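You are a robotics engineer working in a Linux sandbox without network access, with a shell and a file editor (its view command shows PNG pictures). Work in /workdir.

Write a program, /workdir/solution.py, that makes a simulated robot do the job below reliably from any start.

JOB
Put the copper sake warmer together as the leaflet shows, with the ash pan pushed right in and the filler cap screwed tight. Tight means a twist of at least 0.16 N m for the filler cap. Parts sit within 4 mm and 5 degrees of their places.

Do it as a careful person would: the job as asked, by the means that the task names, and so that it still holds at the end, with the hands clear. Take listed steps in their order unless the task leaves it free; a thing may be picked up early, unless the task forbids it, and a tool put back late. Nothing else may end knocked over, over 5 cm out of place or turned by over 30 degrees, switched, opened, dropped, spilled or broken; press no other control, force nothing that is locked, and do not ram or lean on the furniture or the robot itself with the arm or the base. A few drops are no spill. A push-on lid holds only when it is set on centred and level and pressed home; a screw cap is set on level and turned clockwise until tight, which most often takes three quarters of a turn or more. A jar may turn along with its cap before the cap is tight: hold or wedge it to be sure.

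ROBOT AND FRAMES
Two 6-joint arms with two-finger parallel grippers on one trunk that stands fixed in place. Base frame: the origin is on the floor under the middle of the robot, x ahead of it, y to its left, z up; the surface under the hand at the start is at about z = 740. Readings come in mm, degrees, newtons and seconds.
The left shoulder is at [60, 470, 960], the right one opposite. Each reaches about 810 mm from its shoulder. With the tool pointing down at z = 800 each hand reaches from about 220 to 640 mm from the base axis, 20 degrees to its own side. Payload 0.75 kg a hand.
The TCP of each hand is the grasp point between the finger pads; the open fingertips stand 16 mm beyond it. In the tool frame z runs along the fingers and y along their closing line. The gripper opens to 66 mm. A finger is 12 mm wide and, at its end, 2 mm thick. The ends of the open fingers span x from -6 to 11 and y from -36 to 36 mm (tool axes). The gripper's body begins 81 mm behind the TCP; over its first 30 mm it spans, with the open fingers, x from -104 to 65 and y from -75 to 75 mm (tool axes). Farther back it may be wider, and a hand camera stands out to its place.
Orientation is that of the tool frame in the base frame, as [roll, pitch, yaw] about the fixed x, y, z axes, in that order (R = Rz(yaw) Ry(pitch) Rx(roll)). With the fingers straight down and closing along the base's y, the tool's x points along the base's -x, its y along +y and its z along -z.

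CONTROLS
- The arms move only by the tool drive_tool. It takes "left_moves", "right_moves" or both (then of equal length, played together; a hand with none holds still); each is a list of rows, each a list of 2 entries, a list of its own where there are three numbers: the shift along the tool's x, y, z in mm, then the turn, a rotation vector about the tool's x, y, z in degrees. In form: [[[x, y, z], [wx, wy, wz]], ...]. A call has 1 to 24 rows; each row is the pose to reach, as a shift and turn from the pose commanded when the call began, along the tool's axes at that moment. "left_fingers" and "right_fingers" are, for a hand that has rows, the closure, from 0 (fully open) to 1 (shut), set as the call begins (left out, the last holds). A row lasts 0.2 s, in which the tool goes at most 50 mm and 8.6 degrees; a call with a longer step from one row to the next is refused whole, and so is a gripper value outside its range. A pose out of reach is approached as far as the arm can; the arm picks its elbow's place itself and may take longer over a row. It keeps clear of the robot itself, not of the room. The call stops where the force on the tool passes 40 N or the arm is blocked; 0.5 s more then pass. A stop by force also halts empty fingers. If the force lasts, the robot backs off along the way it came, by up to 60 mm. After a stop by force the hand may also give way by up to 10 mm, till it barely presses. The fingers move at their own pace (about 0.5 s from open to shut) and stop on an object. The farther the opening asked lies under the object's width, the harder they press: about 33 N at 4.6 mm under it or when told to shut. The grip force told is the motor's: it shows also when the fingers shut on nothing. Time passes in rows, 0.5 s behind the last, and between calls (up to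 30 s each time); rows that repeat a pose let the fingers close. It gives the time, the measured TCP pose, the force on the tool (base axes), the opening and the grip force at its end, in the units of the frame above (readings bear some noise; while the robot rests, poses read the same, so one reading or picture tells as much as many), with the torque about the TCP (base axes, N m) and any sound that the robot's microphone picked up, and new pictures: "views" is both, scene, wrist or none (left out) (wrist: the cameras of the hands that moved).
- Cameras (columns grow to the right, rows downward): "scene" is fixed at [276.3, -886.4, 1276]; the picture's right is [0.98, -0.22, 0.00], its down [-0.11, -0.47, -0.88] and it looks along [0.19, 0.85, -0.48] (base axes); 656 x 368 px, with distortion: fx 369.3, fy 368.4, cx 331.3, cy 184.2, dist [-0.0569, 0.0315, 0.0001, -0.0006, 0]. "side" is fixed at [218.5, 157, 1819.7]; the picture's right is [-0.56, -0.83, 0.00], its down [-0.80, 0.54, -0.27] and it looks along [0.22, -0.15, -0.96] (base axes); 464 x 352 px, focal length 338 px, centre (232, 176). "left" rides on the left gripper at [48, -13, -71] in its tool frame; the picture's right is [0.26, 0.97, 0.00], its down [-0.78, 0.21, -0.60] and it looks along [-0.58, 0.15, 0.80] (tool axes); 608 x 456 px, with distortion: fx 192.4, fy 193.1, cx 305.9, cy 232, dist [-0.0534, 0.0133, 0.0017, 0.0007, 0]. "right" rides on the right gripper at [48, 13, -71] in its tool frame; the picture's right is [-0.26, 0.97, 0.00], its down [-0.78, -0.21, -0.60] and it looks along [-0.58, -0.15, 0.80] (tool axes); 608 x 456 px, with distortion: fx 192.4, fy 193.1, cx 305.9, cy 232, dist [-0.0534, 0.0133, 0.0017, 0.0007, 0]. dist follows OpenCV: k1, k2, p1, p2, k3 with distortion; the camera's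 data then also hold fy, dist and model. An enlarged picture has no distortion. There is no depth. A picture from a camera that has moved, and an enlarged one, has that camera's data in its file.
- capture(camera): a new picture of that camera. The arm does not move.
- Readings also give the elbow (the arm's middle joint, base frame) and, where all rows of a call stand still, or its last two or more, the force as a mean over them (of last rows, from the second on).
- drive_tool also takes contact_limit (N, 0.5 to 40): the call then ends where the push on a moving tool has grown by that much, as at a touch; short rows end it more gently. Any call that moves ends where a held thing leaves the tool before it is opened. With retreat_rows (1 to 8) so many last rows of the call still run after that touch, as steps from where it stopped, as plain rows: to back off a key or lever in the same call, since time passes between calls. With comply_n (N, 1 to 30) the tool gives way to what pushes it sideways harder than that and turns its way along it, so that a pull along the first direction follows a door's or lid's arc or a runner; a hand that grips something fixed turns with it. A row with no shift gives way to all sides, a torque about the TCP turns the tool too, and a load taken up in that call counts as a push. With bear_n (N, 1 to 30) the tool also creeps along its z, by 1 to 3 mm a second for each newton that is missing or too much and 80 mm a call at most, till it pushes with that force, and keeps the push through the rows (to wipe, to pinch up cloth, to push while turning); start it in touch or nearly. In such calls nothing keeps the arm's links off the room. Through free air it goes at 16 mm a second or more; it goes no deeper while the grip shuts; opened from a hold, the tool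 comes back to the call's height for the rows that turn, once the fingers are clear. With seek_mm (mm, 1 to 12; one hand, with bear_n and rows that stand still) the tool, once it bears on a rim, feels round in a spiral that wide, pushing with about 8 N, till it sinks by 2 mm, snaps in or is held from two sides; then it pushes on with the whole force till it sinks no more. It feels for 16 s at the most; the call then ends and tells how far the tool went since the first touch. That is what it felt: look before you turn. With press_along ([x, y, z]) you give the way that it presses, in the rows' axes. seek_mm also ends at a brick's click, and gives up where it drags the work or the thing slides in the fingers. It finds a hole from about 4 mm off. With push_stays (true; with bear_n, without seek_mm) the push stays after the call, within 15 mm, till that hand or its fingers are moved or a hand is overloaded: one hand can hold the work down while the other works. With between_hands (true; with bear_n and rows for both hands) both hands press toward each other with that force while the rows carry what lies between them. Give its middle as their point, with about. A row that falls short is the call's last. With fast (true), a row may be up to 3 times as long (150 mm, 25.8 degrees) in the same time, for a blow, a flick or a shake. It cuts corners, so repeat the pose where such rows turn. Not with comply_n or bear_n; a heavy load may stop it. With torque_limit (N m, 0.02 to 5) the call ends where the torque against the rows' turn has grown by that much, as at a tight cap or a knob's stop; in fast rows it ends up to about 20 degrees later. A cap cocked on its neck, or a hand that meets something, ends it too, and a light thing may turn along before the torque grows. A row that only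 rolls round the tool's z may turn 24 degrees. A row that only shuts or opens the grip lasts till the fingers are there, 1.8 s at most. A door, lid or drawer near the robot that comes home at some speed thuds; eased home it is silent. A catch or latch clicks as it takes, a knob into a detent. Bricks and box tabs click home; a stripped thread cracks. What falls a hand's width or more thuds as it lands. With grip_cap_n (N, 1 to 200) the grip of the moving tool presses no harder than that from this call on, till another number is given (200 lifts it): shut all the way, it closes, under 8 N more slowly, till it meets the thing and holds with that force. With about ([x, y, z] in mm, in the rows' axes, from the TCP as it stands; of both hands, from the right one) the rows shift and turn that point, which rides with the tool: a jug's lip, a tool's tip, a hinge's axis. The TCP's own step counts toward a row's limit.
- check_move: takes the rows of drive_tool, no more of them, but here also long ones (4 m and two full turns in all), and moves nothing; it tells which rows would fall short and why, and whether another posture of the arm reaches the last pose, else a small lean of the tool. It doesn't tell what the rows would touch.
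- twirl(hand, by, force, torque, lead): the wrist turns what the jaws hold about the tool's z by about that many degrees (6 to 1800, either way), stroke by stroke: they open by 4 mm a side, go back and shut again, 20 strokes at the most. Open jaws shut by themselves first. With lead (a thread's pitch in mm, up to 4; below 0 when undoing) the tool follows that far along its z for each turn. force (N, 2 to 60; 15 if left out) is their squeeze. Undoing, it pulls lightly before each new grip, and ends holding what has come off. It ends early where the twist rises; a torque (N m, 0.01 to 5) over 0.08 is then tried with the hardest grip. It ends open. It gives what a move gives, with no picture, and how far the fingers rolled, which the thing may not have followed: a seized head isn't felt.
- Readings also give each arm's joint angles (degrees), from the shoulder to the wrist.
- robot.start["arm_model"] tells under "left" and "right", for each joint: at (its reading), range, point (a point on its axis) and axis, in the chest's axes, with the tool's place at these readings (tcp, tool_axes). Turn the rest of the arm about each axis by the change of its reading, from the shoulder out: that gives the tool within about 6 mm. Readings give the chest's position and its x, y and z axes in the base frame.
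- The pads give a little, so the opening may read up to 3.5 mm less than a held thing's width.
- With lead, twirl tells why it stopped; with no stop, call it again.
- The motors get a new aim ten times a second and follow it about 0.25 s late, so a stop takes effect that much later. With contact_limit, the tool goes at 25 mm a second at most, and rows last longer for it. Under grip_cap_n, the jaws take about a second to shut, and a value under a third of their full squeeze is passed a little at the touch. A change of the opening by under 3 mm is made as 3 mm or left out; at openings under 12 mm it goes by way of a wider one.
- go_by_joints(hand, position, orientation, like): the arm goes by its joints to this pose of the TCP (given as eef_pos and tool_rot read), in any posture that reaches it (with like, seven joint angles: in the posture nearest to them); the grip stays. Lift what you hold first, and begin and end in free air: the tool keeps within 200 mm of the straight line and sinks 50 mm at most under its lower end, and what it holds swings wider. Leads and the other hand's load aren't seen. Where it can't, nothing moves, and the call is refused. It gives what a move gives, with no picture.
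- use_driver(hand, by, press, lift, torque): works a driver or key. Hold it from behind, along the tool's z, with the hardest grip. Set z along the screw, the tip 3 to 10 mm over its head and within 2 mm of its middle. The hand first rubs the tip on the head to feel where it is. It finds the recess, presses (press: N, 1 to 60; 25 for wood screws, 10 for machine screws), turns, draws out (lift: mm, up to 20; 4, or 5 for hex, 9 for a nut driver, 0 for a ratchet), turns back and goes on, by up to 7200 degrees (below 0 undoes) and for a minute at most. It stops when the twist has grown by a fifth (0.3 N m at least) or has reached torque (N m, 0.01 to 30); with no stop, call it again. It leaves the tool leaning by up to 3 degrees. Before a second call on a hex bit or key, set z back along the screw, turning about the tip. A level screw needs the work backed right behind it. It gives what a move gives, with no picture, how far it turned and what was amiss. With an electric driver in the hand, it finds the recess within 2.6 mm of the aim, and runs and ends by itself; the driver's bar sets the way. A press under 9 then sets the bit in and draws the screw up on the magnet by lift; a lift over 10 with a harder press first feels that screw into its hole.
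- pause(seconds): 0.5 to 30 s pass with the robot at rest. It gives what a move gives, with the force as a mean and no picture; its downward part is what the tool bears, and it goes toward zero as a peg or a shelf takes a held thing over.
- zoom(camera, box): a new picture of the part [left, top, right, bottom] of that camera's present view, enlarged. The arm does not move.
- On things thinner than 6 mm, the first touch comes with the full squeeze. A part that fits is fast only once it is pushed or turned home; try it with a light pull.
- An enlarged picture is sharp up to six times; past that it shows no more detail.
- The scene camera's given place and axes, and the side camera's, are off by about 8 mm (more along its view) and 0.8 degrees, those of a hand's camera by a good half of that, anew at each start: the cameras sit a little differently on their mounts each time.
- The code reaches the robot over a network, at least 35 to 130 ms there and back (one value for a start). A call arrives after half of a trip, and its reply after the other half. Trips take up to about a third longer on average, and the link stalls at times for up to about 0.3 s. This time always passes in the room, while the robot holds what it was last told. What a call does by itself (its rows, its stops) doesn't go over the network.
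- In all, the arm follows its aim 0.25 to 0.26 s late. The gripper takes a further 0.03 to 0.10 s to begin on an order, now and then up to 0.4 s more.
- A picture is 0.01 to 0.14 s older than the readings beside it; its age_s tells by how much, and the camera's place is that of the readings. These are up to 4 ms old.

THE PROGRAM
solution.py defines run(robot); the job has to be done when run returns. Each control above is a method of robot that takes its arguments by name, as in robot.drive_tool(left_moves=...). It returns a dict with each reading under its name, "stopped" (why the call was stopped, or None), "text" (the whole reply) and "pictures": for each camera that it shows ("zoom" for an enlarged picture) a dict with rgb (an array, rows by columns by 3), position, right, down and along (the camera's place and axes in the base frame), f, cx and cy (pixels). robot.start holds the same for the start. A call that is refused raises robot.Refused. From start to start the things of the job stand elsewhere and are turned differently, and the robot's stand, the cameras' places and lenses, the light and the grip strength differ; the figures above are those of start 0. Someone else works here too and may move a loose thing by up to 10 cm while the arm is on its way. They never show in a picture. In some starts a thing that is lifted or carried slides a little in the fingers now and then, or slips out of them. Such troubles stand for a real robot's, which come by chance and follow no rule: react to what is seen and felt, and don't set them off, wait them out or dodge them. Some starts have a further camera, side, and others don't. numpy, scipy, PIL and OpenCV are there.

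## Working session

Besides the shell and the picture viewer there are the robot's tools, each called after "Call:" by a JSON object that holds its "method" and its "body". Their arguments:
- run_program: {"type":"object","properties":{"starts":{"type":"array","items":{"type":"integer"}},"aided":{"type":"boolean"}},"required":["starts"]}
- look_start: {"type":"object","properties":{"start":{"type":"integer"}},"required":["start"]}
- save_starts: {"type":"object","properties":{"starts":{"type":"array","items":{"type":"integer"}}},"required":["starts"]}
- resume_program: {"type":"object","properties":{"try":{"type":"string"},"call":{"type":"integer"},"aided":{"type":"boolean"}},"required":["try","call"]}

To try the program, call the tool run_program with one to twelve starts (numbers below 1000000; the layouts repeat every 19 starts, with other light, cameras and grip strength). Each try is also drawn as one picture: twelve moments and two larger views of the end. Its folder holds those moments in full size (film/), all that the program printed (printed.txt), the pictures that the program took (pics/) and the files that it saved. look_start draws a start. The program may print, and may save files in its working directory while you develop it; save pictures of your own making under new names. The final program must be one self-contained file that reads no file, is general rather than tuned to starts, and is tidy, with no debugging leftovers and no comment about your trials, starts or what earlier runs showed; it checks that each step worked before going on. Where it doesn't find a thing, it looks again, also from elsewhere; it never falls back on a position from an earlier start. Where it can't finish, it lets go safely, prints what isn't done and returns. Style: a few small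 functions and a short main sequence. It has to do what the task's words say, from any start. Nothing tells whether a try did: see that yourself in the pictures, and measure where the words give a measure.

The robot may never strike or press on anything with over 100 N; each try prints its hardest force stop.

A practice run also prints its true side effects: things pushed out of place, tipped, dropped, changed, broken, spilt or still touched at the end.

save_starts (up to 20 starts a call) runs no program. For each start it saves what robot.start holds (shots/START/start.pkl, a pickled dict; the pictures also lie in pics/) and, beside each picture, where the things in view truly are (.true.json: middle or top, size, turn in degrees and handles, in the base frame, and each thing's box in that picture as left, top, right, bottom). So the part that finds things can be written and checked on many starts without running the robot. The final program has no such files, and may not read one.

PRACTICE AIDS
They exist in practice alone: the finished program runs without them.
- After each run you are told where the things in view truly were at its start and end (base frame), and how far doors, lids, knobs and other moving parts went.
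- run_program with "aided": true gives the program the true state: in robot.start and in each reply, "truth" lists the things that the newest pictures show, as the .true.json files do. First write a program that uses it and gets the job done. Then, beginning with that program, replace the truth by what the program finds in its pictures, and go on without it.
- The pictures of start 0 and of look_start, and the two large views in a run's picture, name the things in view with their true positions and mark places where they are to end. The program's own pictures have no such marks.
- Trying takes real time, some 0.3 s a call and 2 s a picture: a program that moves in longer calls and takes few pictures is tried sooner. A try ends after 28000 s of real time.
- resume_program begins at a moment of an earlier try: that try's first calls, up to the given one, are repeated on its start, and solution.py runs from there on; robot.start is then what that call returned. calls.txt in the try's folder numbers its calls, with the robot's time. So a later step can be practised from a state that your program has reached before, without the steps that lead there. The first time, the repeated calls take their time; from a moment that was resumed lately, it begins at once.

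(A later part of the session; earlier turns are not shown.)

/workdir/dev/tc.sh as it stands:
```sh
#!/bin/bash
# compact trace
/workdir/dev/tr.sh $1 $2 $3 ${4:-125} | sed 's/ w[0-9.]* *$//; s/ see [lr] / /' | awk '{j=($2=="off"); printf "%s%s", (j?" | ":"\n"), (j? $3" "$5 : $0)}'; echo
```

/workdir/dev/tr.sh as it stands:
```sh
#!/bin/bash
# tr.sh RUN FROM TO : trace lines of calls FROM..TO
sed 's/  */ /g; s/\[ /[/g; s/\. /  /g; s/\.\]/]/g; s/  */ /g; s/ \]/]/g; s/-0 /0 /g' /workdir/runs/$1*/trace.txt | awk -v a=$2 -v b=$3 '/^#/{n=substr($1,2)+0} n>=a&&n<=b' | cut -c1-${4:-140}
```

Call:
{"method": "run_program", "body": {"starts": [57,58,59,60,61,62,63,64,65,66]}}

```text
start 57: the program ran to its end; ended at 900 s after 588 calls; force stops 0; side effects: none; picture: runs/073_start57/film.png
truly, at the start (base frame, mm): copper warmer body middle [568.0, -74.0, 809.0], turned -84.0 degrees; ash pan middle [412.0, 155.0, 755.0], turned -95.0 degrees; iron fire pot middle [546.0, 289.0, 778.0], turned -104.0 degrees; charcoal briquette middle [412.0, 253.0, 763.0], turned -69.0 degrees; snack grill middle [594.0, 175.0, 772.0], turned 5.0 degrees; bath cover middle [380.0, -369.0, 757.0], turned -106.0 degrees; tin beaker middle [607.0, -323.0, 798.0], turned -64.0 degrees; beaker lid middle [387.0, -62.0, 754.0], turned -103.0 degrees; tin beaker middle [611.0, -430.0, 798.0], turned -95.0 degrees; beaker lid middle [411.0, -153.0, 754.0], turned -59.0 degrees; sake thermometer middle [629.0, 354.0, 786.0], turned -90.0 degrees; filler cap middle [433.0, 33.0, 749.0], turned -89.0 degrees
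truly, at the end (base frame, mm): copper warmer body middle [455.0, -26.0, 809.0], turned -116.0 degrees; ash pan middle [458.0, 82.0, 768.0], turned -115.0 degrees; iron fire pot middle [499.0, 63.0, 844.0], turned -129.0 degrees; charcoal briquette middle [498.0, 64.0, 875.0], turned -79.0 degrees; snack grill middle [498.0, 64.0, 882.0], turned 64.0 degrees; bath cover middle [445.0, -48.0, 876.0], turned -116.0 degrees; tin beaker middle [481.0, -28.0, 842.0], turned -26.0 degrees; beaker lid middle [481.0, -27.0, 907.0], turned -99.0 degrees; tin beaker middle [451.0, -88.0, 842.0], turned -45.0 degrees; beaker lid middle [451.0, -88.0, 907.0], turned -54.0 degrees; sake thermometer middle [397.0, -66.0, 841.0], turned -118.0 degrees; filler cap middle [396.0, -150.0, 876.0], turned -33.0 degrees

start 58: the program ran to its end; ended at 811 s after 535 calls; force stops 0; side effects: none; picture: runs/073_start58/film.png
truly, at the start (base frame, mm): copper warmer body middle [631.0, -73.0, 809.0], turned -67.0 degrees; ash pan middle [512.0, 196.0, 755.0], turned -87.0 degrees; iron fire pot middle [527.0, 335.0, 778.0], turned -92.0 degrees; charcoal briquette middle [417.0, 305.0, 763.0], turned -114.0 degrees; snack grill middle [697.0, 223.0, 772.0], turned 25.0 degrees; bath cover middle [433.0, -392.0, 757.0], turned -110.0 degrees; tin beaker middle [618.0, -300.0, 798.0], turned -73.0 degrees; beaker lid middle [346.0, -24.0, 754.0], turned -118.0 degrees; tin beaker middle [629.0, -419.0, 798.0], turned -114.0 degrees; beaker lid middle [356.0, -192.0, 754.0], turned -91.0 degrees; sake thermometer middle [629.0, 354.0, 786.0], turned -90.0 degrees; filler cap middle [427.0, 29.0, 749.0], turned -97.0 degrees
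truly, at the end (base frame, mm): copper warmer body middle [463.0, 13.0, 809.0], turned -121.0 degrees; ash pan middle [476.0, 121.0, 768.0], turned -121.0 degrees; iron fire pot middle [514.0, 98.0, 844.0], turned -123.0 degrees; charcoal briquette middle [514.0, 98.0, 875.0], turned -115.0 degrees; snack grill middle [514.0, 98.0, 882.0], turned 59.0 degrees; bath cover middle [450.0, -9.0, 876.0], turned -121.0 degrees; tin beaker middle [487.0, 7.0, 842.0], turned -42.0 degrees; beaker lid middle [487.0, 7.0, 907.0], turned -133.0 degrees; tin beaker middle [454.0, -48.0, 842.0], turned -70.0 degrees; beaker lid middle [454.0, -48.0, 907.0], turned -92.0 degrees; sake thermometer middle [400.0, -22.0, 841.0], turned -122.0 degrees; filler cap middle [392.0, -105.0, 876.0], turned -81.0 degrees

start 59: the program ran to its end; ended at 1129 s after 737 calls; force stops 0; side effects: none; picture: runs/073_start59/film.png
truly, at the start (base frame, mm): copper warmer body middle [563.0, -55.0, 809.0], turned -94.0 degrees; ash pan middle [530.0, 188.0, 755.0], turned -90.0 degrees; iron fire pot middle [527.0, 316.0, 778.0], turned -110.0 degrees; charcoal briquette middle [328.0, 192.0, 763.0], turned -103.0 degrees; snack grill middle [739.0, 223.0, 772.0], turned 12.0 degrees; bath cover middle [452.0, -389.0, 757.0], turned -75.0 degrees; tin beaker middle [588.0, -270.0, 798.0], turned -110.0 degrees; beaker lid middle [352.0, -30.0, 754.0], turned -88.0 degrees; tin beaker middle [632.0, -370.0, 798.0], turned -112.0 degrees; beaker lid middle [346.0, -107.0, 754.0], turned -79.0 degrees; sake thermometer middle [629.0, 354.0, 786.0], turned -90.0 degrees; filler cap middle [413.0, -46.0, 749.0], turned -99.0 degrees
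truly, at the end (base frame, mm): copper warmer body middle [467.0, -38.0, 809.0], turned -114.0 degrees; ash pan middle [467.0, 71.0, 768.0], turned -114.0 degrees; iron fire pot middle [507.0, 53.0, 844.0], turned -134.0 degrees; charcoal briquette middle [507.0, 54.0, 875.0], turned -97.0 degrees; snack grill middle [508.0, 54.0, 882.0], turned -114.0 degrees; bath cover middle [458.0, -60.0, 876.0], turned -114.0 degrees; tin beaker middle [492.0, -39.0, 842.0], turned -89.0 degrees; beaker lid middle [493.0, -39.0, 907.0], turned -96.0 degrees; tin beaker middle [467.0, -100.0, 842.0], turned -93.0 degrees; beaker lid middle [467.0, -100.0, 907.0], turned -89.0 degrees; sake thermometer middle [410.0, -78.0, 841.0], turned -117.0 degrees; filler cap middle [412.0, -163.0, 876.0], turned -56.0 degrees
#184 the hand does not get to the body
#599 the beaker lid does not sit in its place

start 60: the program ran to its end; ended at 1189 s after 739 calls; force stops 0; side effects: none; picture: runs/073_start60/film.png
truly, at the start (base frame, mm): copper warmer body middle [656.0, 55.0, 809.0], turned -95.0 degrees; ash pan middle [390.0, 239.0, 755.0], turned -87.0 degrees; iron fire pot middle [529.0, 416.0, 778.0], turned -115.0 degrees; charcoal briquette middle [460.0, 324.0, 763.0], turned -98.0 degrees; snack grill middle [702.0, 308.0, 772.0], turned 10.0 degrees; bath cover middle [470.0, -297.0, 757.0], turned -125.0 degrees; tin beaker middle [617.0, -195.0, 798.0], turned -96.0 degrees; beaker lid middle [352.0, 74.0, 754.0], turned -106.0 degrees; tin beaker middle [616.0, -316.0, 798.0], turned -83.0 degrees; beaker lid middle [373.0, -79.0, 754.0], turned -53.0 degrees; sake thermometer middle [629.0, 454.0, 786.0], turned -90.0 degrees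; filler cap middle [468.0, 67.0, 749.0], turned -66.0 degrees
truly, at the end (base frame, mm): copper warmer body middle [457.0, -32.0, 809.0], turned -111.0 degrees; ash pan middle [451.0, 76.0, 768.0], turned -111.0 degrees; iron fire pot middle [492.0, 61.0, 844.0], turned 158.0 degrees; charcoal briquette middle [492.0, 61.0, 875.0], turned -119.0 degrees; snack grill middle [493.0, 61.0, 882.0], turned -111.0 degrees; bath cover middle [449.0, -55.0, 876.0], turned -111.0 degrees; tin beaker middle [485.0, -33.0, 842.0], turned -92.0 degrees; beaker lid middle [460.0, -94.0, 907.0], turned -126.0 degrees; tin beaker middle [460.0, -93.0, 842.0], turned -62.0 degrees; beaker lid middle [485.0, -34.0, 907.0], turned -108.0 degrees; sake thermometer middle [402.0, -76.0, 841.0], turned -111.0 degrees; filler cap middle [408.0, -161.0, 876.0], turned 3.0 degrees
#105 the filler cap is not where it was
#322 the fire pot is not where it was

start 61: the program ran to its end; ended at 1139 s after 751 calls; force stops 0; side effects: none; picture: runs/073_start61/film.png
truly, at the start (base frame, mm): copper warmer body middle [585.0, -84.0, 809.0], turned -96.0 degrees; ash pan middle [399.0, 166.0, 755.0], turned -66.0 degrees; iron fire pot middle [551.0, 287.0, 778.0], turned -85.0 degrees; charcoal briquette middle [395.0, 285.0, 763.0], turned -81.0 degrees; snack grill middle [715.0, 158.0, 772.0], turned 28.0 degrees; bath cover middle [446.0, -384.0, 757.0], turned -60.0 degrees; tin beaker middle [628.0, -295.0, 798.0], turned -101.0 degrees; beaker lid middle [399.0, -130.0, 754.0], turned -91.0 degrees; tin beaker middle [604.0, -397.0, 798.0], turned -63.0 degrees; beaker lid middle [434.0, -221.0, 754.0], turned -117.0 degrees; sake thermometer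 middle [629.0, 354.0, 786.0], turned -90.0 degrees; filler cap middle [406.0, -72.0, 749.0], turned -90.0 degrees
truly, at the end (base frame, mm): copper warmer body middle [461.0, -20.0, 809.0], turned -118.0 degrees; ash pan middle [468.0, 88.0, 768.0], turned -117.0 degrees; iron fire pot middle [507.0, 68.0, 844.0], turned -115.0 degrees; charcoal briquette middle [508.0, 67.0, 875.0], turned -94.0 degrees; snack grill middle [508.0, 67.0, 882.0], turned 62.0 degrees; bath cover middle [451.0, -42.0, 876.0], turned -118.0 degrees; tin beaker middle [455.0, -81.0, 842.0], turned -68.0 degrees; beaker lid middle [455.0, -82.0, 907.0], turned -88.0 degrees; tin beaker middle [487.0, -23.0, 842.0], turned -18.0 degrees; beaker lid middle [487.0, -23.0, 907.0], turned -116.0 degrees; sake thermometer middle [402.0, -57.0, 841.0], turned -120.0 degrees; filler cap middle [398.0, -142.0, 876.0], turned 77.0 degrees
#109 the grill is not where it was
#392 the grill does not line up
#580 the beaker lid does not sit in its place
#716 the filler cap does not sit in its place

start 62: the program ran to its end; ended at 965 s after 636 calls; force stops 1, the hardest at 40 N; side effects: none; picture: runs/073_start62/film.png
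truly, at the start (base frame, mm): copper warmer body middle [621.0, 45.0, 809.0], turned -67.0 degrees; ash pan middle [397.0, 182.0, 755.0], turned -94.0 degrees; iron fire pot middle [551.0, 448.0, 778.0], turned -78.0 degrees; charcoal briquette middle [541.0, 353.0, 763.0], turned -130.0 degrees; snack grill middle [648.0, 306.0, 772.0], turned 7.0 degrees; bath cover middle [392.0, -263.0, 757.0], turned -102.0 degrees; tin beaker middle [547.0, -174.0, 798.0], turned -61.0 degrees; beaker lid middle [420.0, -56.0, 754.0], turned -82.0 degrees; tin beaker middle [553.0, -326.0, 798.0], turned -54.0 degrees; beaker lid middle [421.0, -131.0, 754.0], turned -101.0 degrees; sake thermometer middle [629.0, 454.0, 786.0], turned -90.0 degrees; filler cap middle [394.0, 67.0, 749.0], turned -69.0 degrees
truly, at the end (base frame, mm): copper warmer body middle [474.0, -12.0, 809.0], turned -117.0 degrees; ash pan middle [479.0, 97.0, 768.0], turned -117.0 degrees; iron fire pot middle [518.0, 77.0, 844.0], turned -119.0 degrees; charcoal briquette middle [519.0, 78.0, 875.0], turned -156.0 degrees; snack grill middle [520.0, 77.0, 882.0], turned 63.0 degrees; bath cover middle [464.0, -33.0, 876.0], turned -117.0 degrees; tin beaker middle [470.0, -74.0, 842.0], turned -42.0 degrees; beaker lid middle [500.0, -13.0, 907.0], turned -81.0 degrees; tin beaker middle [500.0, -14.0, 842.0], turned -21.0 degrees; beaker lid middle [470.0, -75.0, 907.0], turned -126.0 degrees; sake thermometer middle [415.0, -50.0, 841.0], turned -118.0 degrees; filler cap middle [412.0, -135.0, 876.0], turned -58.0 degrees
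#326 the grill is not where it was

start 63: the program ran to its end; ended at 924 s after 673 calls; force stops 0; side effects: none; picture: runs/073_start63/film.png
truly, at the start (base frame, mm): copper warmer body middle [582.0, -37.0, 809.0], turned -92.0 degrees; ash pan middle [407.0, 119.0, 755.0], turned -87.0 degrees; iron fire pot middle [551.0, 313.0, 778.0], turned -93.0 degrees; charcoal briquette middle [327.0, 209.0, 763.0], turned -96.0 degrees; snack grill middle [713.0, 226.0, 772.0], turned 39.0 degrees; bath cover middle [445.0, -347.0, 757.0], turned -86.0 degrees; tin beaker middle [581.0, -309.0, 798.0], turned -88.0 degrees; beaker lid middle [404.0, -93.0, 754.0], turned -82.0 degrees; tin beaker middle [562.0, -418.0, 798.0], turned -73.0 degrees; beaker lid middle [348.0, -190.0, 754.0], turned -69.0 degrees; sake thermometer middle [629.0, 354.0, 786.0], turned -90.0 degrees; filler cap middle [388.0, 26.0, 749.0], turned -73.0 degrees
truly, at the end (base frame, mm): copper warmer body middle [471.0, -12.0, 809.0], turned -117.0 degrees; ash pan middle [476.0, 97.0, 768.0], turned -117.0 degrees; iron fire pot middle [515.0, 78.0, 844.0], turned -116.0 degrees; charcoal briquette middle [514.0, 78.0, 875.0], turned -93.0 degrees; snack grill middle [517.0, 77.0, 882.0], turned 63.0 degrees; bath cover middle [460.0, -33.0, 876.0], turned -117.0 degrees; tin beaker middle [495.0, -15.0, 842.0], turned -56.0 degrees; beaker lid middle [495.0, -15.0, 907.0], turned -61.0 degrees; tin beaker middle [465.0, -74.0, 842.0], turned -25.0 degrees; beaker lid middle [466.0, -74.0, 907.0], turned -61.0 degrees; sake thermometer middle [411.0, -49.0, 841.0], turned -117.0 degrees; filler cap middle [409.0, -134.0, 876.0], turned 29.0 degrees

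start 64: the program ran to its end; ended at 975 s after 613 calls; force stops 0; side effects: none; picture: runs/073_start64/film.png
truly, at the start (base frame, mm): copper warmer body middle [628.0, 24.0, 809.0], turned -86.0 degrees; ash pan middle [409.0, 233.0, 755.0], turned -77.0 degrees; iron fire pot middle [553.0, 389.0, 778.0], turned -102.0 degrees; charcoal briquette middle [448.0, 408.0, 763.0], turned -58.0 degrees; snack grill middle [747.0, 316.0, 772.0], turned -14.0 degrees; bath cover middle [473.0, -297.0, 757.0], turned -78.0 degrees; tin beaker middle [644.0, -217.0, 798.0], turned -83.0 degrees; beaker lid middle [403.0, -40.0, 754.0], turned -76.0 degrees; tin beaker middle [595.0, -333.0, 798.0], turned -90.0 degrees; beaker lid middle [471.0, -136.0, 754.0], turned -98.0 degrees; sake thermometer middle [629.0, 454.0, 786.0], turned -90.0 degrees; filler cap middle [411.0, 95.0, 749.0], turned -70.0 degrees
truly, at the end (base frame, mm): copper warmer body middle [473.0, -6.0, 809.0], turned -117.0 degrees; ash pan middle [478.0, 103.0, 768.0], turned -117.0 degrees; iron fire pot middle [519.0, 82.0, 844.0], turned -125.0 degrees; charcoal briquette middle [520.0, 82.0, 875.0], turned -84.0 degrees; snack grill middle [519.0, 82.0, 882.0], turned -117.0 degrees; bath cover middle [461.0, -27.0, 876.0], turned -117.0 degrees; tin beaker middle [468.0, -67.0, 842.0], turned -57.0 degrees; beaker lid middle [468.0, -67.0, 907.0], turned -102.0 degrees; tin beaker middle [496.0, -9.0, 842.0], turned -56.0 degrees; beaker lid middle [496.0, -10.0, 907.0], turned -153.0 degrees; sake thermometer middle [413.0, -43.0, 841.0], turned -117.0 degrees; filler cap middle [410.0, -129.0, 876.0], turned -1.0 degrees

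start 65: the program ran to its end; ended at 1046 s after 691 calls; force stops 0; side effects: none; picture: runs/073_start65/film.png
truly, at the start (base frame, mm): copper warmer body middle [648.0, -162.0, 809.0], turned -102.0 degrees; ash pan middle [421.0, 63.0, 755.0], turned -102.0 degrees; iron fire pot middle [523.0, 179.0, 778.0], turned -110.0 degrees; charcoal briquette middle [438.0, 230.0, 763.0], turned -87.0 degrees; snack grill middle [613.0, 108.0, 772.0], turned 4.0 degrees; bath cover middle [474.0, -460.0, 757.0], turned -97.0 degrees; tin beaker middle [645.0, -374.0, 798.0], turned -118.0 degrees; beaker lid middle [393.0, -246.0, 754.0], turned -125.0 degrees; tin beaker middle [603.0, -513.0, 798.0], turned -99.0 degrees; beaker lid middle [480.0, -321.0, 754.0], turned -70.0 degrees; sake thermometer middle [629.0, 254.0, 786.0], turned -90.0 degrees; filler cap middle [431.0, -85.0, 749.0], turned -53.0 degrees
truly, at the end (base frame, mm): copper warmer body middle [466.0, -17.0, 809.0], turned -112.0 degrees; ash pan middle [460.0, 92.0, 768.0], turned -111.0 degrees; iron fire pot middle [502.0, 75.0, 844.0], turned -73.0 degrees; charcoal briquette middle [502.0, 74.0, 875.0], turned -94.0 degrees; snack grill middle [503.0, 75.0, 882.0], turned 68.0 degrees; bath cover middle [458.0, -39.0, 876.0], turned -112.0 degrees; tin beaker middle [492.0, -19.0, 842.0], turned -95.0 degrees; beaker lid middle [469.0, -79.0, 907.0], turned -120.0 degrees; tin beaker middle [469.0, -79.0, 842.0], turned -63.0 degrees; beaker lid middle [492.0, -19.0, 907.0], turned -47.0 degrees; sake thermometer middle [410.0, -60.0, 841.0], turned -115.0 degrees; filler cap middle [415.0, -145.0, 876.0], turned -85.0 degrees
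#549 the beaker lid does not sit in its place

start 66: the program ran to its end; ended at 887 s after 607 calls; force stops 0; side effects: none; picture: runs/073_start66/film.png
truly, at the start (base frame, mm): copper warmer body middle [570.0, -40.0, 809.0], turned -89.0 degrees; ash pan middle [446.0, 184.0, 755.0], turned -87.0 degrees; iron fire pot middle [544.0, 289.0, 778.0], turned -88.0 degrees; charcoal briquette middle [418.0, 310.0, 763.0], turned -64.0 degrees; snack grill middle [643.0, 192.0, 772.0], turned -3.0 degrees; bath cover middle [504.0, -390.0, 757.0], turned -94.0 degrees; tin beaker middle [630.0, -258.0, 798.0], turned -92.0 degrees; beaker lid middle [368.0, -43.0, 754.0], turned -89.0 degrees; tin beaker middle [643.0, -327.0, 798.0], turned -97.0 degrees; beaker lid middle [453.0, -188.0, 754.0], turned -101.0 degrees; sake thermometer middle [629.0, 354.0, 786.0], turned -90.0 degrees; filler cap middle [421.0, 61.0, 749.0], turned -90.0 degrees
truly, at the end (base frame, mm): copper warmer body middle [473.0, -3.0, 809.0], turned -114.0 degrees; ash pan middle [472.0, 106.0, 768.0], turned -114.0 degrees; iron fire pot middle [512.0, 89.0, 844.0], turned -112.0 degrees; charcoal briquette middle [511.0, 90.0, 875.0], turned -72.0 degrees; snack grill middle [513.0, 88.0, 882.0], turned 66.0 degrees; bath cover middle [464.0, -25.0, 876.0], turned -114.0 degrees; tin beaker middle [499.0, -3.0, 842.0], turned -25.0 degrees; beaker lid middle [499.0, -3.0, 907.0], turned -97.0 degrees; tin beaker middle [474.0, -65.0, 842.0], turned -77.0 degrees; beaker lid middle [473.0, -65.0, 907.0], turned -95.0 degrees; sake thermometer middle [416.0, -43.0, 841.0], turned -116.0 degrees; filler cap middle [417.0, -129.0, 876.0], turned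 -51.0 degrees
#138 the ash pan is not where it was
```

```bash
cd /workdir/runs; for s in 57 58 59 60 61 62 63 64 65 66; do echo -n "$s: "; grep "spin 4 " 073_start$s/trace.txt | awk '{printf "%s ",$7}'; echo; done; grep -h "LEFT beaker lid" 073_start*/trace.txt | sed 's/  */ /g' | cut -c1-70 | paste - - ; grep -n "STOP" 073_start62/trace.txt | grep -v spin | sed 's/  */ /g'| cut -c1-170
```

```text
57: 0.14 0.16 0.27 0.23 0.42 
58: 0.19 0.38 
59: 0.21 0.35 
60: 0.17 0.25 0.33 
61: 0.14 0.21 0.34 0.24 0.40 
62: 0.10 0.29 0.37 
63: 0.18 0.15 0.15 0.25 0.32 
64: 0.31 0.26 0.18 0.14 0.30 0.37 
65: 0.22 0.39 
66: 0.33 
#453 LEFT beaker lid [-0.4 0.1 0.3 0.2 -0.6 0. ]	#479 LEFT beaker lid [-0.3 0. 0.2 0.3 -0.3 -0. ]
#407 LEFT beaker lid [-0.2 0.2 -0.2 0.2 -0.2 -0. ]	#438 LEFT beaker lid [ 0.1 -0.1 2.1 0.2 -0.1 0. ]
#569 LEFT beaker lid [-0.2 0.1 0.7 0.7 0.2 -0. ]	#599 LEFT beaker lid [ 0.5 -0.6 5. 0.4 -0.2 0. ]
#632 LEFT beaker lid [-0.2 -0.5 -0.6 0.8 0. 0. ]	#601 LEFT beaker lid [ 0.1 0.5 -1.3 0.1 0.3 -0. ]
#627 LEFT beaker lid [-0.1 -0.2 -0.2 0.3 -0.2 0. ]	#555 LEFT beaker lid [-0.2 0.2 0.7 0.2 -0.5 0. ]
#580 LEFT beaker lid [ 0.8 1. 10.1 0.2 -0.4 0. ]	#610 LEFT beaker lid [ 0.1 -0.1 1.8 0.3 -0.3 -0. ]
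#509 LEFT beaker lid [-0.1 0.5 -0. 0.1 0.3 -0. ]	#540 LEFT beaker lid [ 0.3 -0.3 0.6 0.3 -0.1 0. ]
#538 LEFT beaker lid [-0.5 0.2 0.6 0.2 -0.1 0. ]	#563 LEFT beaker lid [ 0.1 0. 0. 0.2 -0. 0. ]
#484 LEFT beaker lid [-0. -0.7 -0.3 0.8 -0.2 0. ]	#512 LEFT beaker lid [0.2 0.5 0.3 0.4 0.3 0. ]
#519 LEFT beaker lid [-0. 0.1 0.1 -0. -0. -0. ]	#549 LEFT beaker lid [ 0.4 -0.7 3.1 -0. -0.1 0. ]
#580 LEFT beaker lid [ 0.5 0.5 0.5 -0.1 -0.3 -0. ]	#484 LEFT beaker lid [-0.3 0.1 0.7 0.1 -0.2 -0. ]
#512 LEFT beaker lid [-0.3 -1. 2.5 0.3 -0.5 0. ]	
153:#141 mv r [-118. -15. -0.] miss [111.1 12. 0.3 -0.1 -0.8 22.9] F [-21. -18. 3.] w8.6 f10 STOP at 40 N (the readings are from after the stop); the commanded pose is no
```

```bash
cd /workdir/dev; ./tc.sh 073_start59 590 600 130; ./tc.sh 073_start61 572 581 130;  ./tc.sh 073_start61 708 717 130; python3 - <<'EOF'
import cv2,numpy as np,glob,re
ims=[]
for s,n in ((59,599),(61,580),(65,549),(61,716)):
    fs=[f for f in sorted(glob.glob(f'../runs/073_start{s}/ov/*.jpg')) if int(f[-7:-4])<=n][-2:]
    for f in fs:
        im=cv2.resize(cv2.imread(f),(400,300)); cv2.putText(im,f'{s} '+f[-7:-4],(3,15),0,.5,(0,255,255)); ims.append(im)
cv2.imwrite('/tmp/m.png',np.vstack([np.hstack(ims[k:k+4]) for k in range(0,len(ims),4)]))
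EOF
```

```text
#590 body hidden
#590 beaker lid 0.82 n162 [0 0 0 0 0 0]
#590 beaker 0.90 n49 [0.2 -0.1 -0.1 0 0 0] | 2.0 4.5
#591 mv r [-2 0 -2] miss [-0.2 0.6 -0.7 0.1 -0.1 -0.3] F [15 14 0]
#592 body hidden
#592 beaker lid 0.82 n164 [0 0 0 0 0 -0]
#592 beaker 0.94 n29 [0.1 0 -0.2 0 -0.1 -0] | 0.6 2.3
#593 mv r [0 -1 -6] miss [-1.5 -0.4 -1.5 -0.4 0.5 0] F [1 0 4] w13.5 f3 
#594 body hidden
#594 beaker lid 0.85 n163 [0 0 0 -0.1 0 0] | 1.8 -5.2
#595 mv r [1 1 -4] miss [-0.5 -0.3 1.8 0 -0.1 -0] F [14 14 1] w13.5 f1 
#595 leave beaker lid beaker
#596 mv r [0 0 0] miss [0 0 0.1 0 0 0] F [9 7 -1]
#597 grip 34 -> 34.5
#598 mv r [-5 -4 44] miss [0.4 0.8 1.7 0.3 0.2 -0.1] F [3 2 -5]
#599 body 0.66 n53 [0.3 -2.2 -1 0 0 -0.1]
#599 bath cover 0.84 n139 [-2 1.9 -3.7 -0.4 -0.1 -0.1]
#599 beaker lid 0.74 n240 [0.5 -0.9 5.5 0.5 -0.2 0] | 0.8 5.0
#599 LEFT beaker lid [0.5 -0.6 5 0.4 -0.2 0]
#599 SETBACK the beaker lid does not sit in its place
#599 recover
#600 mv r [-165 -371 70] miss [-2.1 1.2 -4.2 1.5 -0.4 0] F [8 1 1]

#572 mv r [0 0 -4] miss [0.4 -0.2 0.4 0.1 -0.1 0.2] F [14 13 -1]
#573 body hidden
#573 beaker lid 0.89 n140 [0 0 0 0 0 0]
#573 beaker 0.98 n30 [0.1 -0.2 0 0 0 0] | 0.2 3.0
#574 mv r [0 0 -7] miss [-1.2 -1.2 -2.6 -0.3 0.4 0.3] F [0 0 4] w13.0 f2 
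#575 body hidden
#575 beaker lid 0.89 n137 [0 0 0.1 0 0 -0] | 2.1 -6.7
#576 mv r [1 1 -2] miss [1.1 0.6 1.7 0.3 -0.3 -0.3] F [6 5 10] w13.0 f1 
#576 leave beaker lid beaker
#577 mv r [0 0 0] miss [0.1 0.3 0.1 0.1 -0.1 -0] F [2 2 5]
#578 grip 34 -> 33.9
#579 mv r [-6 -8 44] miss [-0.7 0.5 1.7 0.2 -0.2 -0.1] F [1 2 -6]
#580 body 0.72 n50 [1.9 -5.3 -2.6 -0.1 0 -0]
#580 bath cover 0.41 n128 [-0.1 5.2 -7.3 -0.2 0.1 -0]
#580 beaker lid 0.79 n236 [1 1.3 10.4 0.1 -0.4 0] | 1.3 10.1
#580 LEFT beaker lid [0.8 1 10.1 0.2 -0.4 0]
#580 SETBACK the beaker lid does not sit in its place
#580 recover
#581 mv r [-149 -384 70] miss [-3.3 -1.3 -10.5 1.3 -0.6 -0] F [8 -1 1]

#708 spin 4 j6 56.2 M 0.14 z 889.4
#709 spin 4 j6 60.1 M 0.21 z 889.4
#710 spin 4 j6 63.3 M 0.34 z 889.4
#711 grip 50 -> 49.6
#712 spin -65 j6 0.8 M 0.00 z 889.5
#712 leave filler cap body
#713 mv r [0 0 0] miss [0.5 0.1 -1 0.3 -0.2 1.1] F [6 6 2]
#714 grip 50 -> 49.6
#715 mv r [0 0 45] miss [0.3 0.5 -3.5 -0.4 0.5 0.5] F [2 1 -6]
#716 body 0.50 n53 [0.5 -5.8 -0.3 -0.4 -0.1 0.1]
#716 filler cap 0.79 n131 [4.1 -1.6 -0.3 -0.3 0.7 -0.1] | 4.1 -0.4
#716 LEFT filler cap [3.8 -1.5 -0.4 -0.3 0.7 0]
#716 SETBACK the filler cap does not sit in its place
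#716 recover
#717 mv r [0 0 0] miss [0.4 0.2 0.9 0 -0.2 -0] F [5 5 -3]
```

View /tmp/m.png

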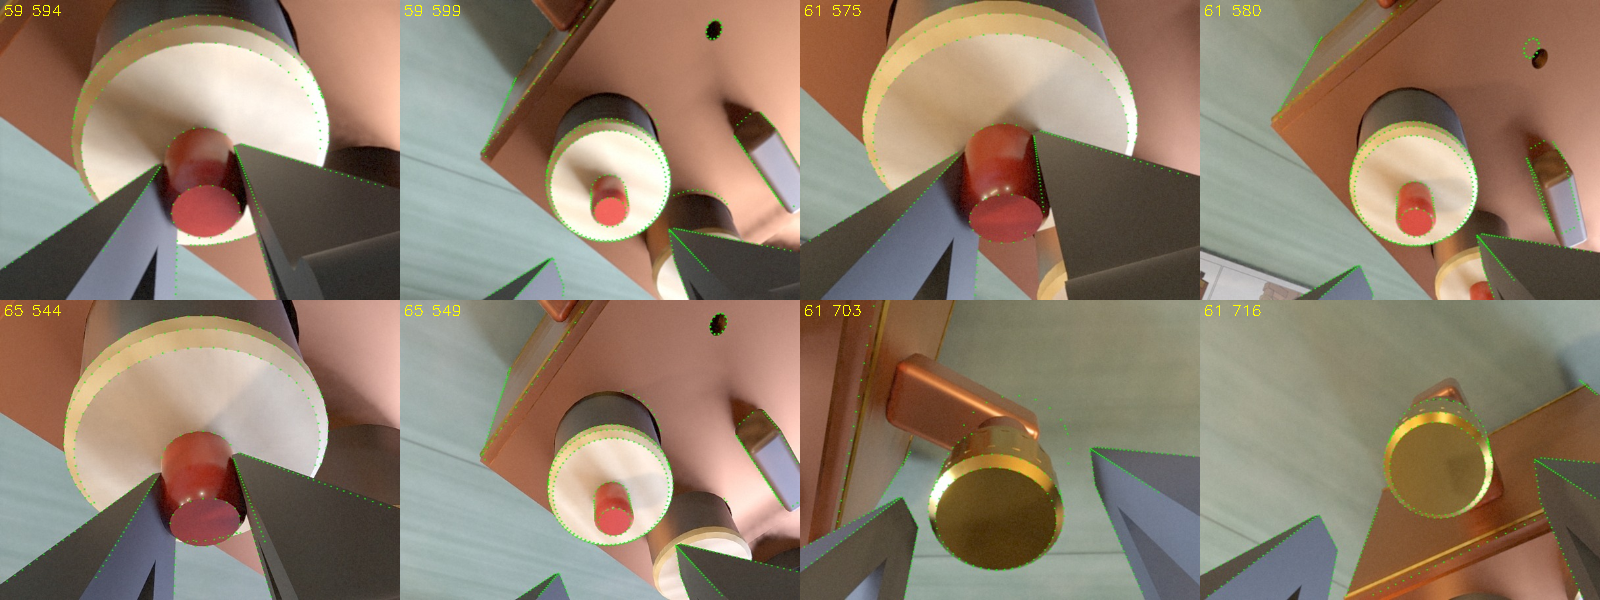

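```bash
cd /workdir; wc -l src/*; cat dev/final.sh; cat src/i_job.py
```

```text
  109 src/a_geometry.py
  180 src/b_shapes.py
  175 src/c_vision.py
  118 src/d_belief.py
  226 src/e_arm.py
  192 src/f_cell.py
  201 src/g_hands.py
   83 src/h_body.py
  261 src/i_job.py
 1545 total
#!/bin/bash
cd /workdir/dev && python3 -c "import build; open('/workdir/solution.py','w').write(build.text())" && python3 -m py_compile /workdir/solution.py && wc -l /workdir/solution.py
# ---------------------------------------------------------------- the leaflet's steps

TIGHT = 0.16
PRESS = Hold((-42, 42, TOP + 7), 168, 0, 0)  # shut fingers on the body's top, in line with the ash pan


def nose(part, way):
    """The part's foremost corners along the way; of a round part, their middle."""
    ahead = part.shape.corners @ way
    corners = part.shape.corners[ahead > ahead.max() - 1.5]
    return corners if part.period else corners.mean(0, keepdims=True)


def shortfall(part, host, goal, way):
    """How far the nose of a part lies beside its goal in the host, and how far short of it."""
    miss = apply(goal, nose(part, way)) - apply(inv(host.world) @ part.world, nose(part, way))
    return norm(miss - np.outer(miss @ way, way), axis=1).max(), (miss @ way).max()


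def watch(scene, part, host, goal, eyes, doubt):
    for eye in eyes:
        scene.look(eye, part, apply(host.world @ goal, part.shape.corners), doubt, host=host)


def back_off(part, host, way):
    """Draws a held part straight back, so that it comes free of any rim."""
    part.carrier.move(pose(-10 * host.world[:3, :3] @ way) @ part.carrier.world, 30)


def line_up(scene, part, host, mouth, way, eyes, within):
    """Steps a held part up to the pose mouth of its host, looking before each step."""
    before = np.inf
    for step in range(12):
        watch(scene, part, host, mouth, eyes, 0.15)
        beside, short = shortfall(part, host, mouth, way)
        if beside < within + 0.015 * step ** 2 and short < 5:
            return
        if part.carrier.slack(host.world @ mouth @ inv(part.T)) < -5:
            break
        if beside > max(3, 0.8 * before):
            back_off(part, host, way)
            beside, short = np.inf, short + 15
        bring(part, host.world @ pose(-max(2.5, short * 0.4) * way) @ mouth, speed=30)
        before = beside
    raise Setback(f"the {part.name} does not line up")


def push(part, goal, force, speed=20):
    part.carrier.move(goal @ inv(part.T), speed, force)


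def enter(scene, part, host, mouth, way, eyes, within, force=2.5, corner=0 * UP):
    """Gets the nose of a held part into its opening, and tries again a little aside if it meets the rim.

    A wide part first dips the given corner in, and slides against the walls there.
    """
    def press(goal, lean):
        push(part, host.world @ goal, host.world[:3, :3] @ (force * way + lean * corner), 8)

    for attempt in range(8):
        aside = np.cross(way, RANDOM.normal(0, 0.25 * min(attempt, 3), 3)) - 4.5 * corner
        start = pose(aside) @ mouth @ pose(turn=2.5 * np.cross(corner, way))
        line_up(scene, part, host, start, way, eyes, within)
        if corner.any():
            press(pose(2 * way) @ start, 0)
            press(pose(2 * way + 5 * corner) @ start, 3.5)
        press(pose((6 if corner.any() else 4) * way) @ mouth, 2.5)
        watch(scene, part, host, mouth, eyes[:1], 0.7)
        if shortfall(part, host, mouth, way)[1] < -3.2:
            return
        back_off(part, host, way)
        part.loosen(0.7)
    raise Setback(f"the {part.name} does not go in")


def leave(scene, part, host, place, way=-UP):
    """Lets go of a part and sees that it sits at its place."""
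    part.put(host.world @ place, (*(1 + 3 * abs(way)), 1, 1, 0.01), host)
    part.shape = part.seated
    let_go(part.arm, part.hold.opening)
    scene.look(part.arm, part, np.vstack([around(point, 25) for point in part.corners]), 0.3, host=host)
    if max(shortfall(part, host, place, way)) > 3 or norm(gap(place, part.T)[3:]) > 4:
        raise Setback(f"the {part.name} does not sit in its place")


def seat(scene, part, host, place, depth, corner=0 * UP):
    """Lowers a part by depth into its place in the host. A wide part first uncovers the corner it is to dip into."""
    place = fetch(scene, part, host, place, host.world[:3, :3] @ ((depth + 25) * UP - 45 * corner))
    scene.look(part.arm, part, np.vstack([part.corners, host.corners]), host=host)
    enter(scene, part, host, raised(place, depth), -UP, [part.arm], 0.9 + norm(corner) / 2, corner=corner)
    push(part, host.world @ raised(place, -2), -UP, 30)
    leave(scene, part, host, place)


def shove(scene, pan, body, place, way):
    """Pushes the tight pan in till it goes no farther, harder while it lags, as the right hand holds the body down."""
    arm, helper, held, force = pan.carrier, scene.right, inv(pan.T), 6
    left = [np.inf, np.inf, shortfall(pan, body, place, way)[1]]
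    while len(left) < 25 and left[-1] > (6 if left[-3] - left[-1] < 1.2 else 1.6):
        aim, ahead = max(left[-1] - (14 if 19 < left[-1] < 88 else 6), -1), body.world[:3, :3] @ way
        if not helper.pressing:
            helper.move(helper.world, force=-22 * UP - 4 * ahead)
        arm.move(body.world @ pose(-aim * way) @ place @ held, 12, force * ahead)
        scene.look(helper, body, apply(body.world, around((-60, 0, TOP), 70)), 0.5)
        scene.look(arm, pan, pan.corners, 0.5)
        left.append(shortfall(pan, body, place, way)[1])
        force = np.clip(force + 0.5 * (left[-1] - aim), 0, 20)
    if left[-1] > 6:
        raise Setback("the ash pan sticks")


def slide_in(scene):
    """Sets the ash pan into its slot under the eye of the other hand, and pushes it home."""
    pan, body, arm, helper = scene.pan, scene.body, scene.left, scene.right
    place, way = pose((FIRE_HOLE, -47.4, 12.6)), np.array([0.0, 1, 0])
    if pan.carrier is body:
        seize(scene, arm, pan, [body.world @ place], 0 * UP, pan.tilts)
    else:
        fetch(scene, pan, body, place, body.world[:3, :3] @ (-120 * way + 60 * UP))
    try:
        if shortfall(pan, body, place, way)[1] > 100:
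            helper.grip(66)
            helper.travel(tool_pose(apply(body.world, (35, -130, 120)), heading(body.world[:, 0]) + 160, 30), SAFE)
            scene.look(helper, body, apply(body.world, around((FIRE_HOLE, -70, 40), 70)))
            bring(pan, body.world @ pose(-112 * way) @ place)
            enter(scene, pan, body, pose(-100 * way - 0.4 * UP) @ place, way, [helper, arm], 1.3, force=1.5)
        take(scene, helper, body, PRESS, grasp_pose(PRESS, 38))
        shove(scene, pan, body, place, way)
    except Setback as setback:
        if shortfall(pan, body, place, way)[1] > 91:
            bring(pan, body.world @ pose(-115 * way) @ place, speed=30)
            raise
        pan.put(pan.world, (1, 5, 1, 1, 1, 1), body)
        raise Setback(setback) from None
    try:
        leave(scene, pan, body, place, way)
    finally:
        let_go(helper, 30)


def stand_thermometer(scene):
    """Finds the red arc on the dial, which is to face the beakers, and stands the thermometer in the cover."""
    part, arm = scene.thermometer, scene.left
    if not arm.load:
        scene.clear_for(arm)
        arm.travel(tool_pose(part.world[:3, 3] + (-40, 0, 190), 0, 25), SAFE)
    view = scene.look(arm, part, part.corners, 2)
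    ring = Shape(0.3).ring(11.3, 84).edges[:, :3]
    tone = sample(view.tone, view.pixels(apply(inv(arm.camera.world) @ part.world, ring))[None])[0]
    red = tone[:, 0] - tone[:, 1]
    part.T = part.T @ pose(turn=UP * (heading(ring[red > (red.max() + np.median(red)) / 2].mean(0)) - 78))
    seat(scene, part, scene.cover, pose((*PROBE_HOLE, -60)), 70)


def tighten(arm):
    """Turns on in small steps, till the twist is well over what counts as tight or the fingers slip."""
    twists = [0]
    while max(twists) < 2 * TIGHT and len(twists) <= 12:
        twists.append(arm.spin(4)[arm.name + "_wrist_torque"][2])
    return max(twists) > 1.5 * TIGHT


def turn_tight(scene, cap, arm):
    """The first stroke is never forced: a cap that binds there is cocked, and settles when it is let go."""
    for stroke in range(9):
        if arm.spin(115 - arm.wrist, torque_limit=0.12)["stopped"] and stroke and tighten(arm):
            return
        arm.grip(cap.hold.opening)
        arm.spin(-145 - arm.wrist, 23)
        scene.look(arm, cap, around(cap.world[:3, 3], 35), 0.5, host=scene.body)
        bring(arm.fingers, tool_pose(apply(cap.world, 22 * UP), heading(arm.world[:, 1]) - 90, 0), 1.2, tries=3)
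        arm.grip(0)
    raise Setback("the filler cap does not come tight")


def screw_on(scene):
    """Sets the cap on the neck and turns it stroke by stroke till it is tight."""
    cap, body, arm, place = scene.cap, scene.body, scene.right, pose((NECK, 0, 127.5))
    if cap.carrier is body:
        seize(scene, arm, cap, [cap.world], 0 * UP, cap.tilts)
    else:
        place = fetch(scene, cap, body, place, 36 * UP)
        enter(scene, cap, body, raised(place, 10.7), -UP, [arm], 0.7)
        push(cap, body.world @ raised(place, 2), -2 * UP)
    cap.put(cap.world, (0.5, 0.5, 1, 0.5, 0.5, 0.01), body)
    try:
        turn_tight(scene, cap, arm)
    finally:
        arm.grip(cap.hold.opening)
        arm.spin(-arm.wrist, 23)
    leave(scene, cap, body, place)


def recover(scene, setback):
    """Draws back the empty hands, finds again what has moved or gone missing, and keeps the body within reach."""
    if isinstance(setback, Missing):
        lost = setback.part
        if lost.carrier in scene.arms and lost.carrier.grips(lost):
            bring(lost, carry(scene, lost, [lost.origin], 25 * UP), speed=40)
        lost.stand(lost.world, 20)
        lost.found = False
    for arm in scene.arms:
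        if not arm.load and arm.world[2, 3] < SAFE - 20:
            let_go(arm, min(66, max(arm.opening + 16, 50)))
        if max(abs(arm.roll), abs(arm.wrist)) > 160:
            arm.unwind()
    if scene.body.found and not isinstance(setback, Missing):
        overlook(scene, scene.right if scene.left.load else scene.left)
    for part in scene.parts:
        if not part.found:
            scene.search(part)
    if scene.cover.carrier is not scene.body:
        draw_near(scene, 30)


def steps(scene):
    body, cover = scene.body, scene.cover
    yield "finding the parts", scene.survey
    yield "the body", partial(draw_near, scene, 12)
    yield "the ash pan", partial(slide_in, scene)
    yield "the fire pot", partial(seat, scene, scene.pot, body, pose((FIRE_HOLE, 0, 66)), 60)
    yield "the briquette", partial(seat, scene, scene.briquette, scene.pot, pose(46 * UP), 30)
    yield "the grill", partial(seat, scene, scene.grill, body, pose((FIRE_HOLE, 0, 110)), 16)
    yield "the bath cover", partial(seat, scene, cover, body, pose((BATH, 0, 119)), 7, unit(np.array([-1, -1, 0])))
    for beaker, well in zip(scene.beakers, WELLS):
        yield "a beaker", partial(seat, scene, beaker, cover, pose((*well, -75.5)), 85.5)
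    for lid, beaker in zip(scene.lids, scene.beakers):
        yield "a beaker lid", partial(seat, scene, lid, beaker, pose(109 * UP), 7)
    yield "the thermometer", partial(stand_thermometer, scene)
    yield "the filler cap", partial(screw_on, scene)


def persist(scene, step, tries=8):
    """Tries a step, with ever more varied grasps, till it has worked. Gives the last setback if it never does."""
    setback = None
    for attempt in range(tries):
        scene.whim = 0.4 * min(attempt, 4)
        try:
            if setback:
                recover(scene, setback)
            step()
            return None
        except (Setback, scene.robot.Refused) as trouble:
            setback = trouble
    return setback


def withdraw(scene):
    free_hands(scene)
    scene.clear_for(None)


def run(robot):
    scene = Scene(robot)
    job = list(steps(scene))
    for done, (_, step) in enumerate(job):
        setback = persist(scene, step)
        if setback:
            print(f"Stopped, as {setback}. Not done:", ", ".join(name for name, _ in job[done:]))
            break
    persist(scene, partial(withdraw, scene), 2)
```

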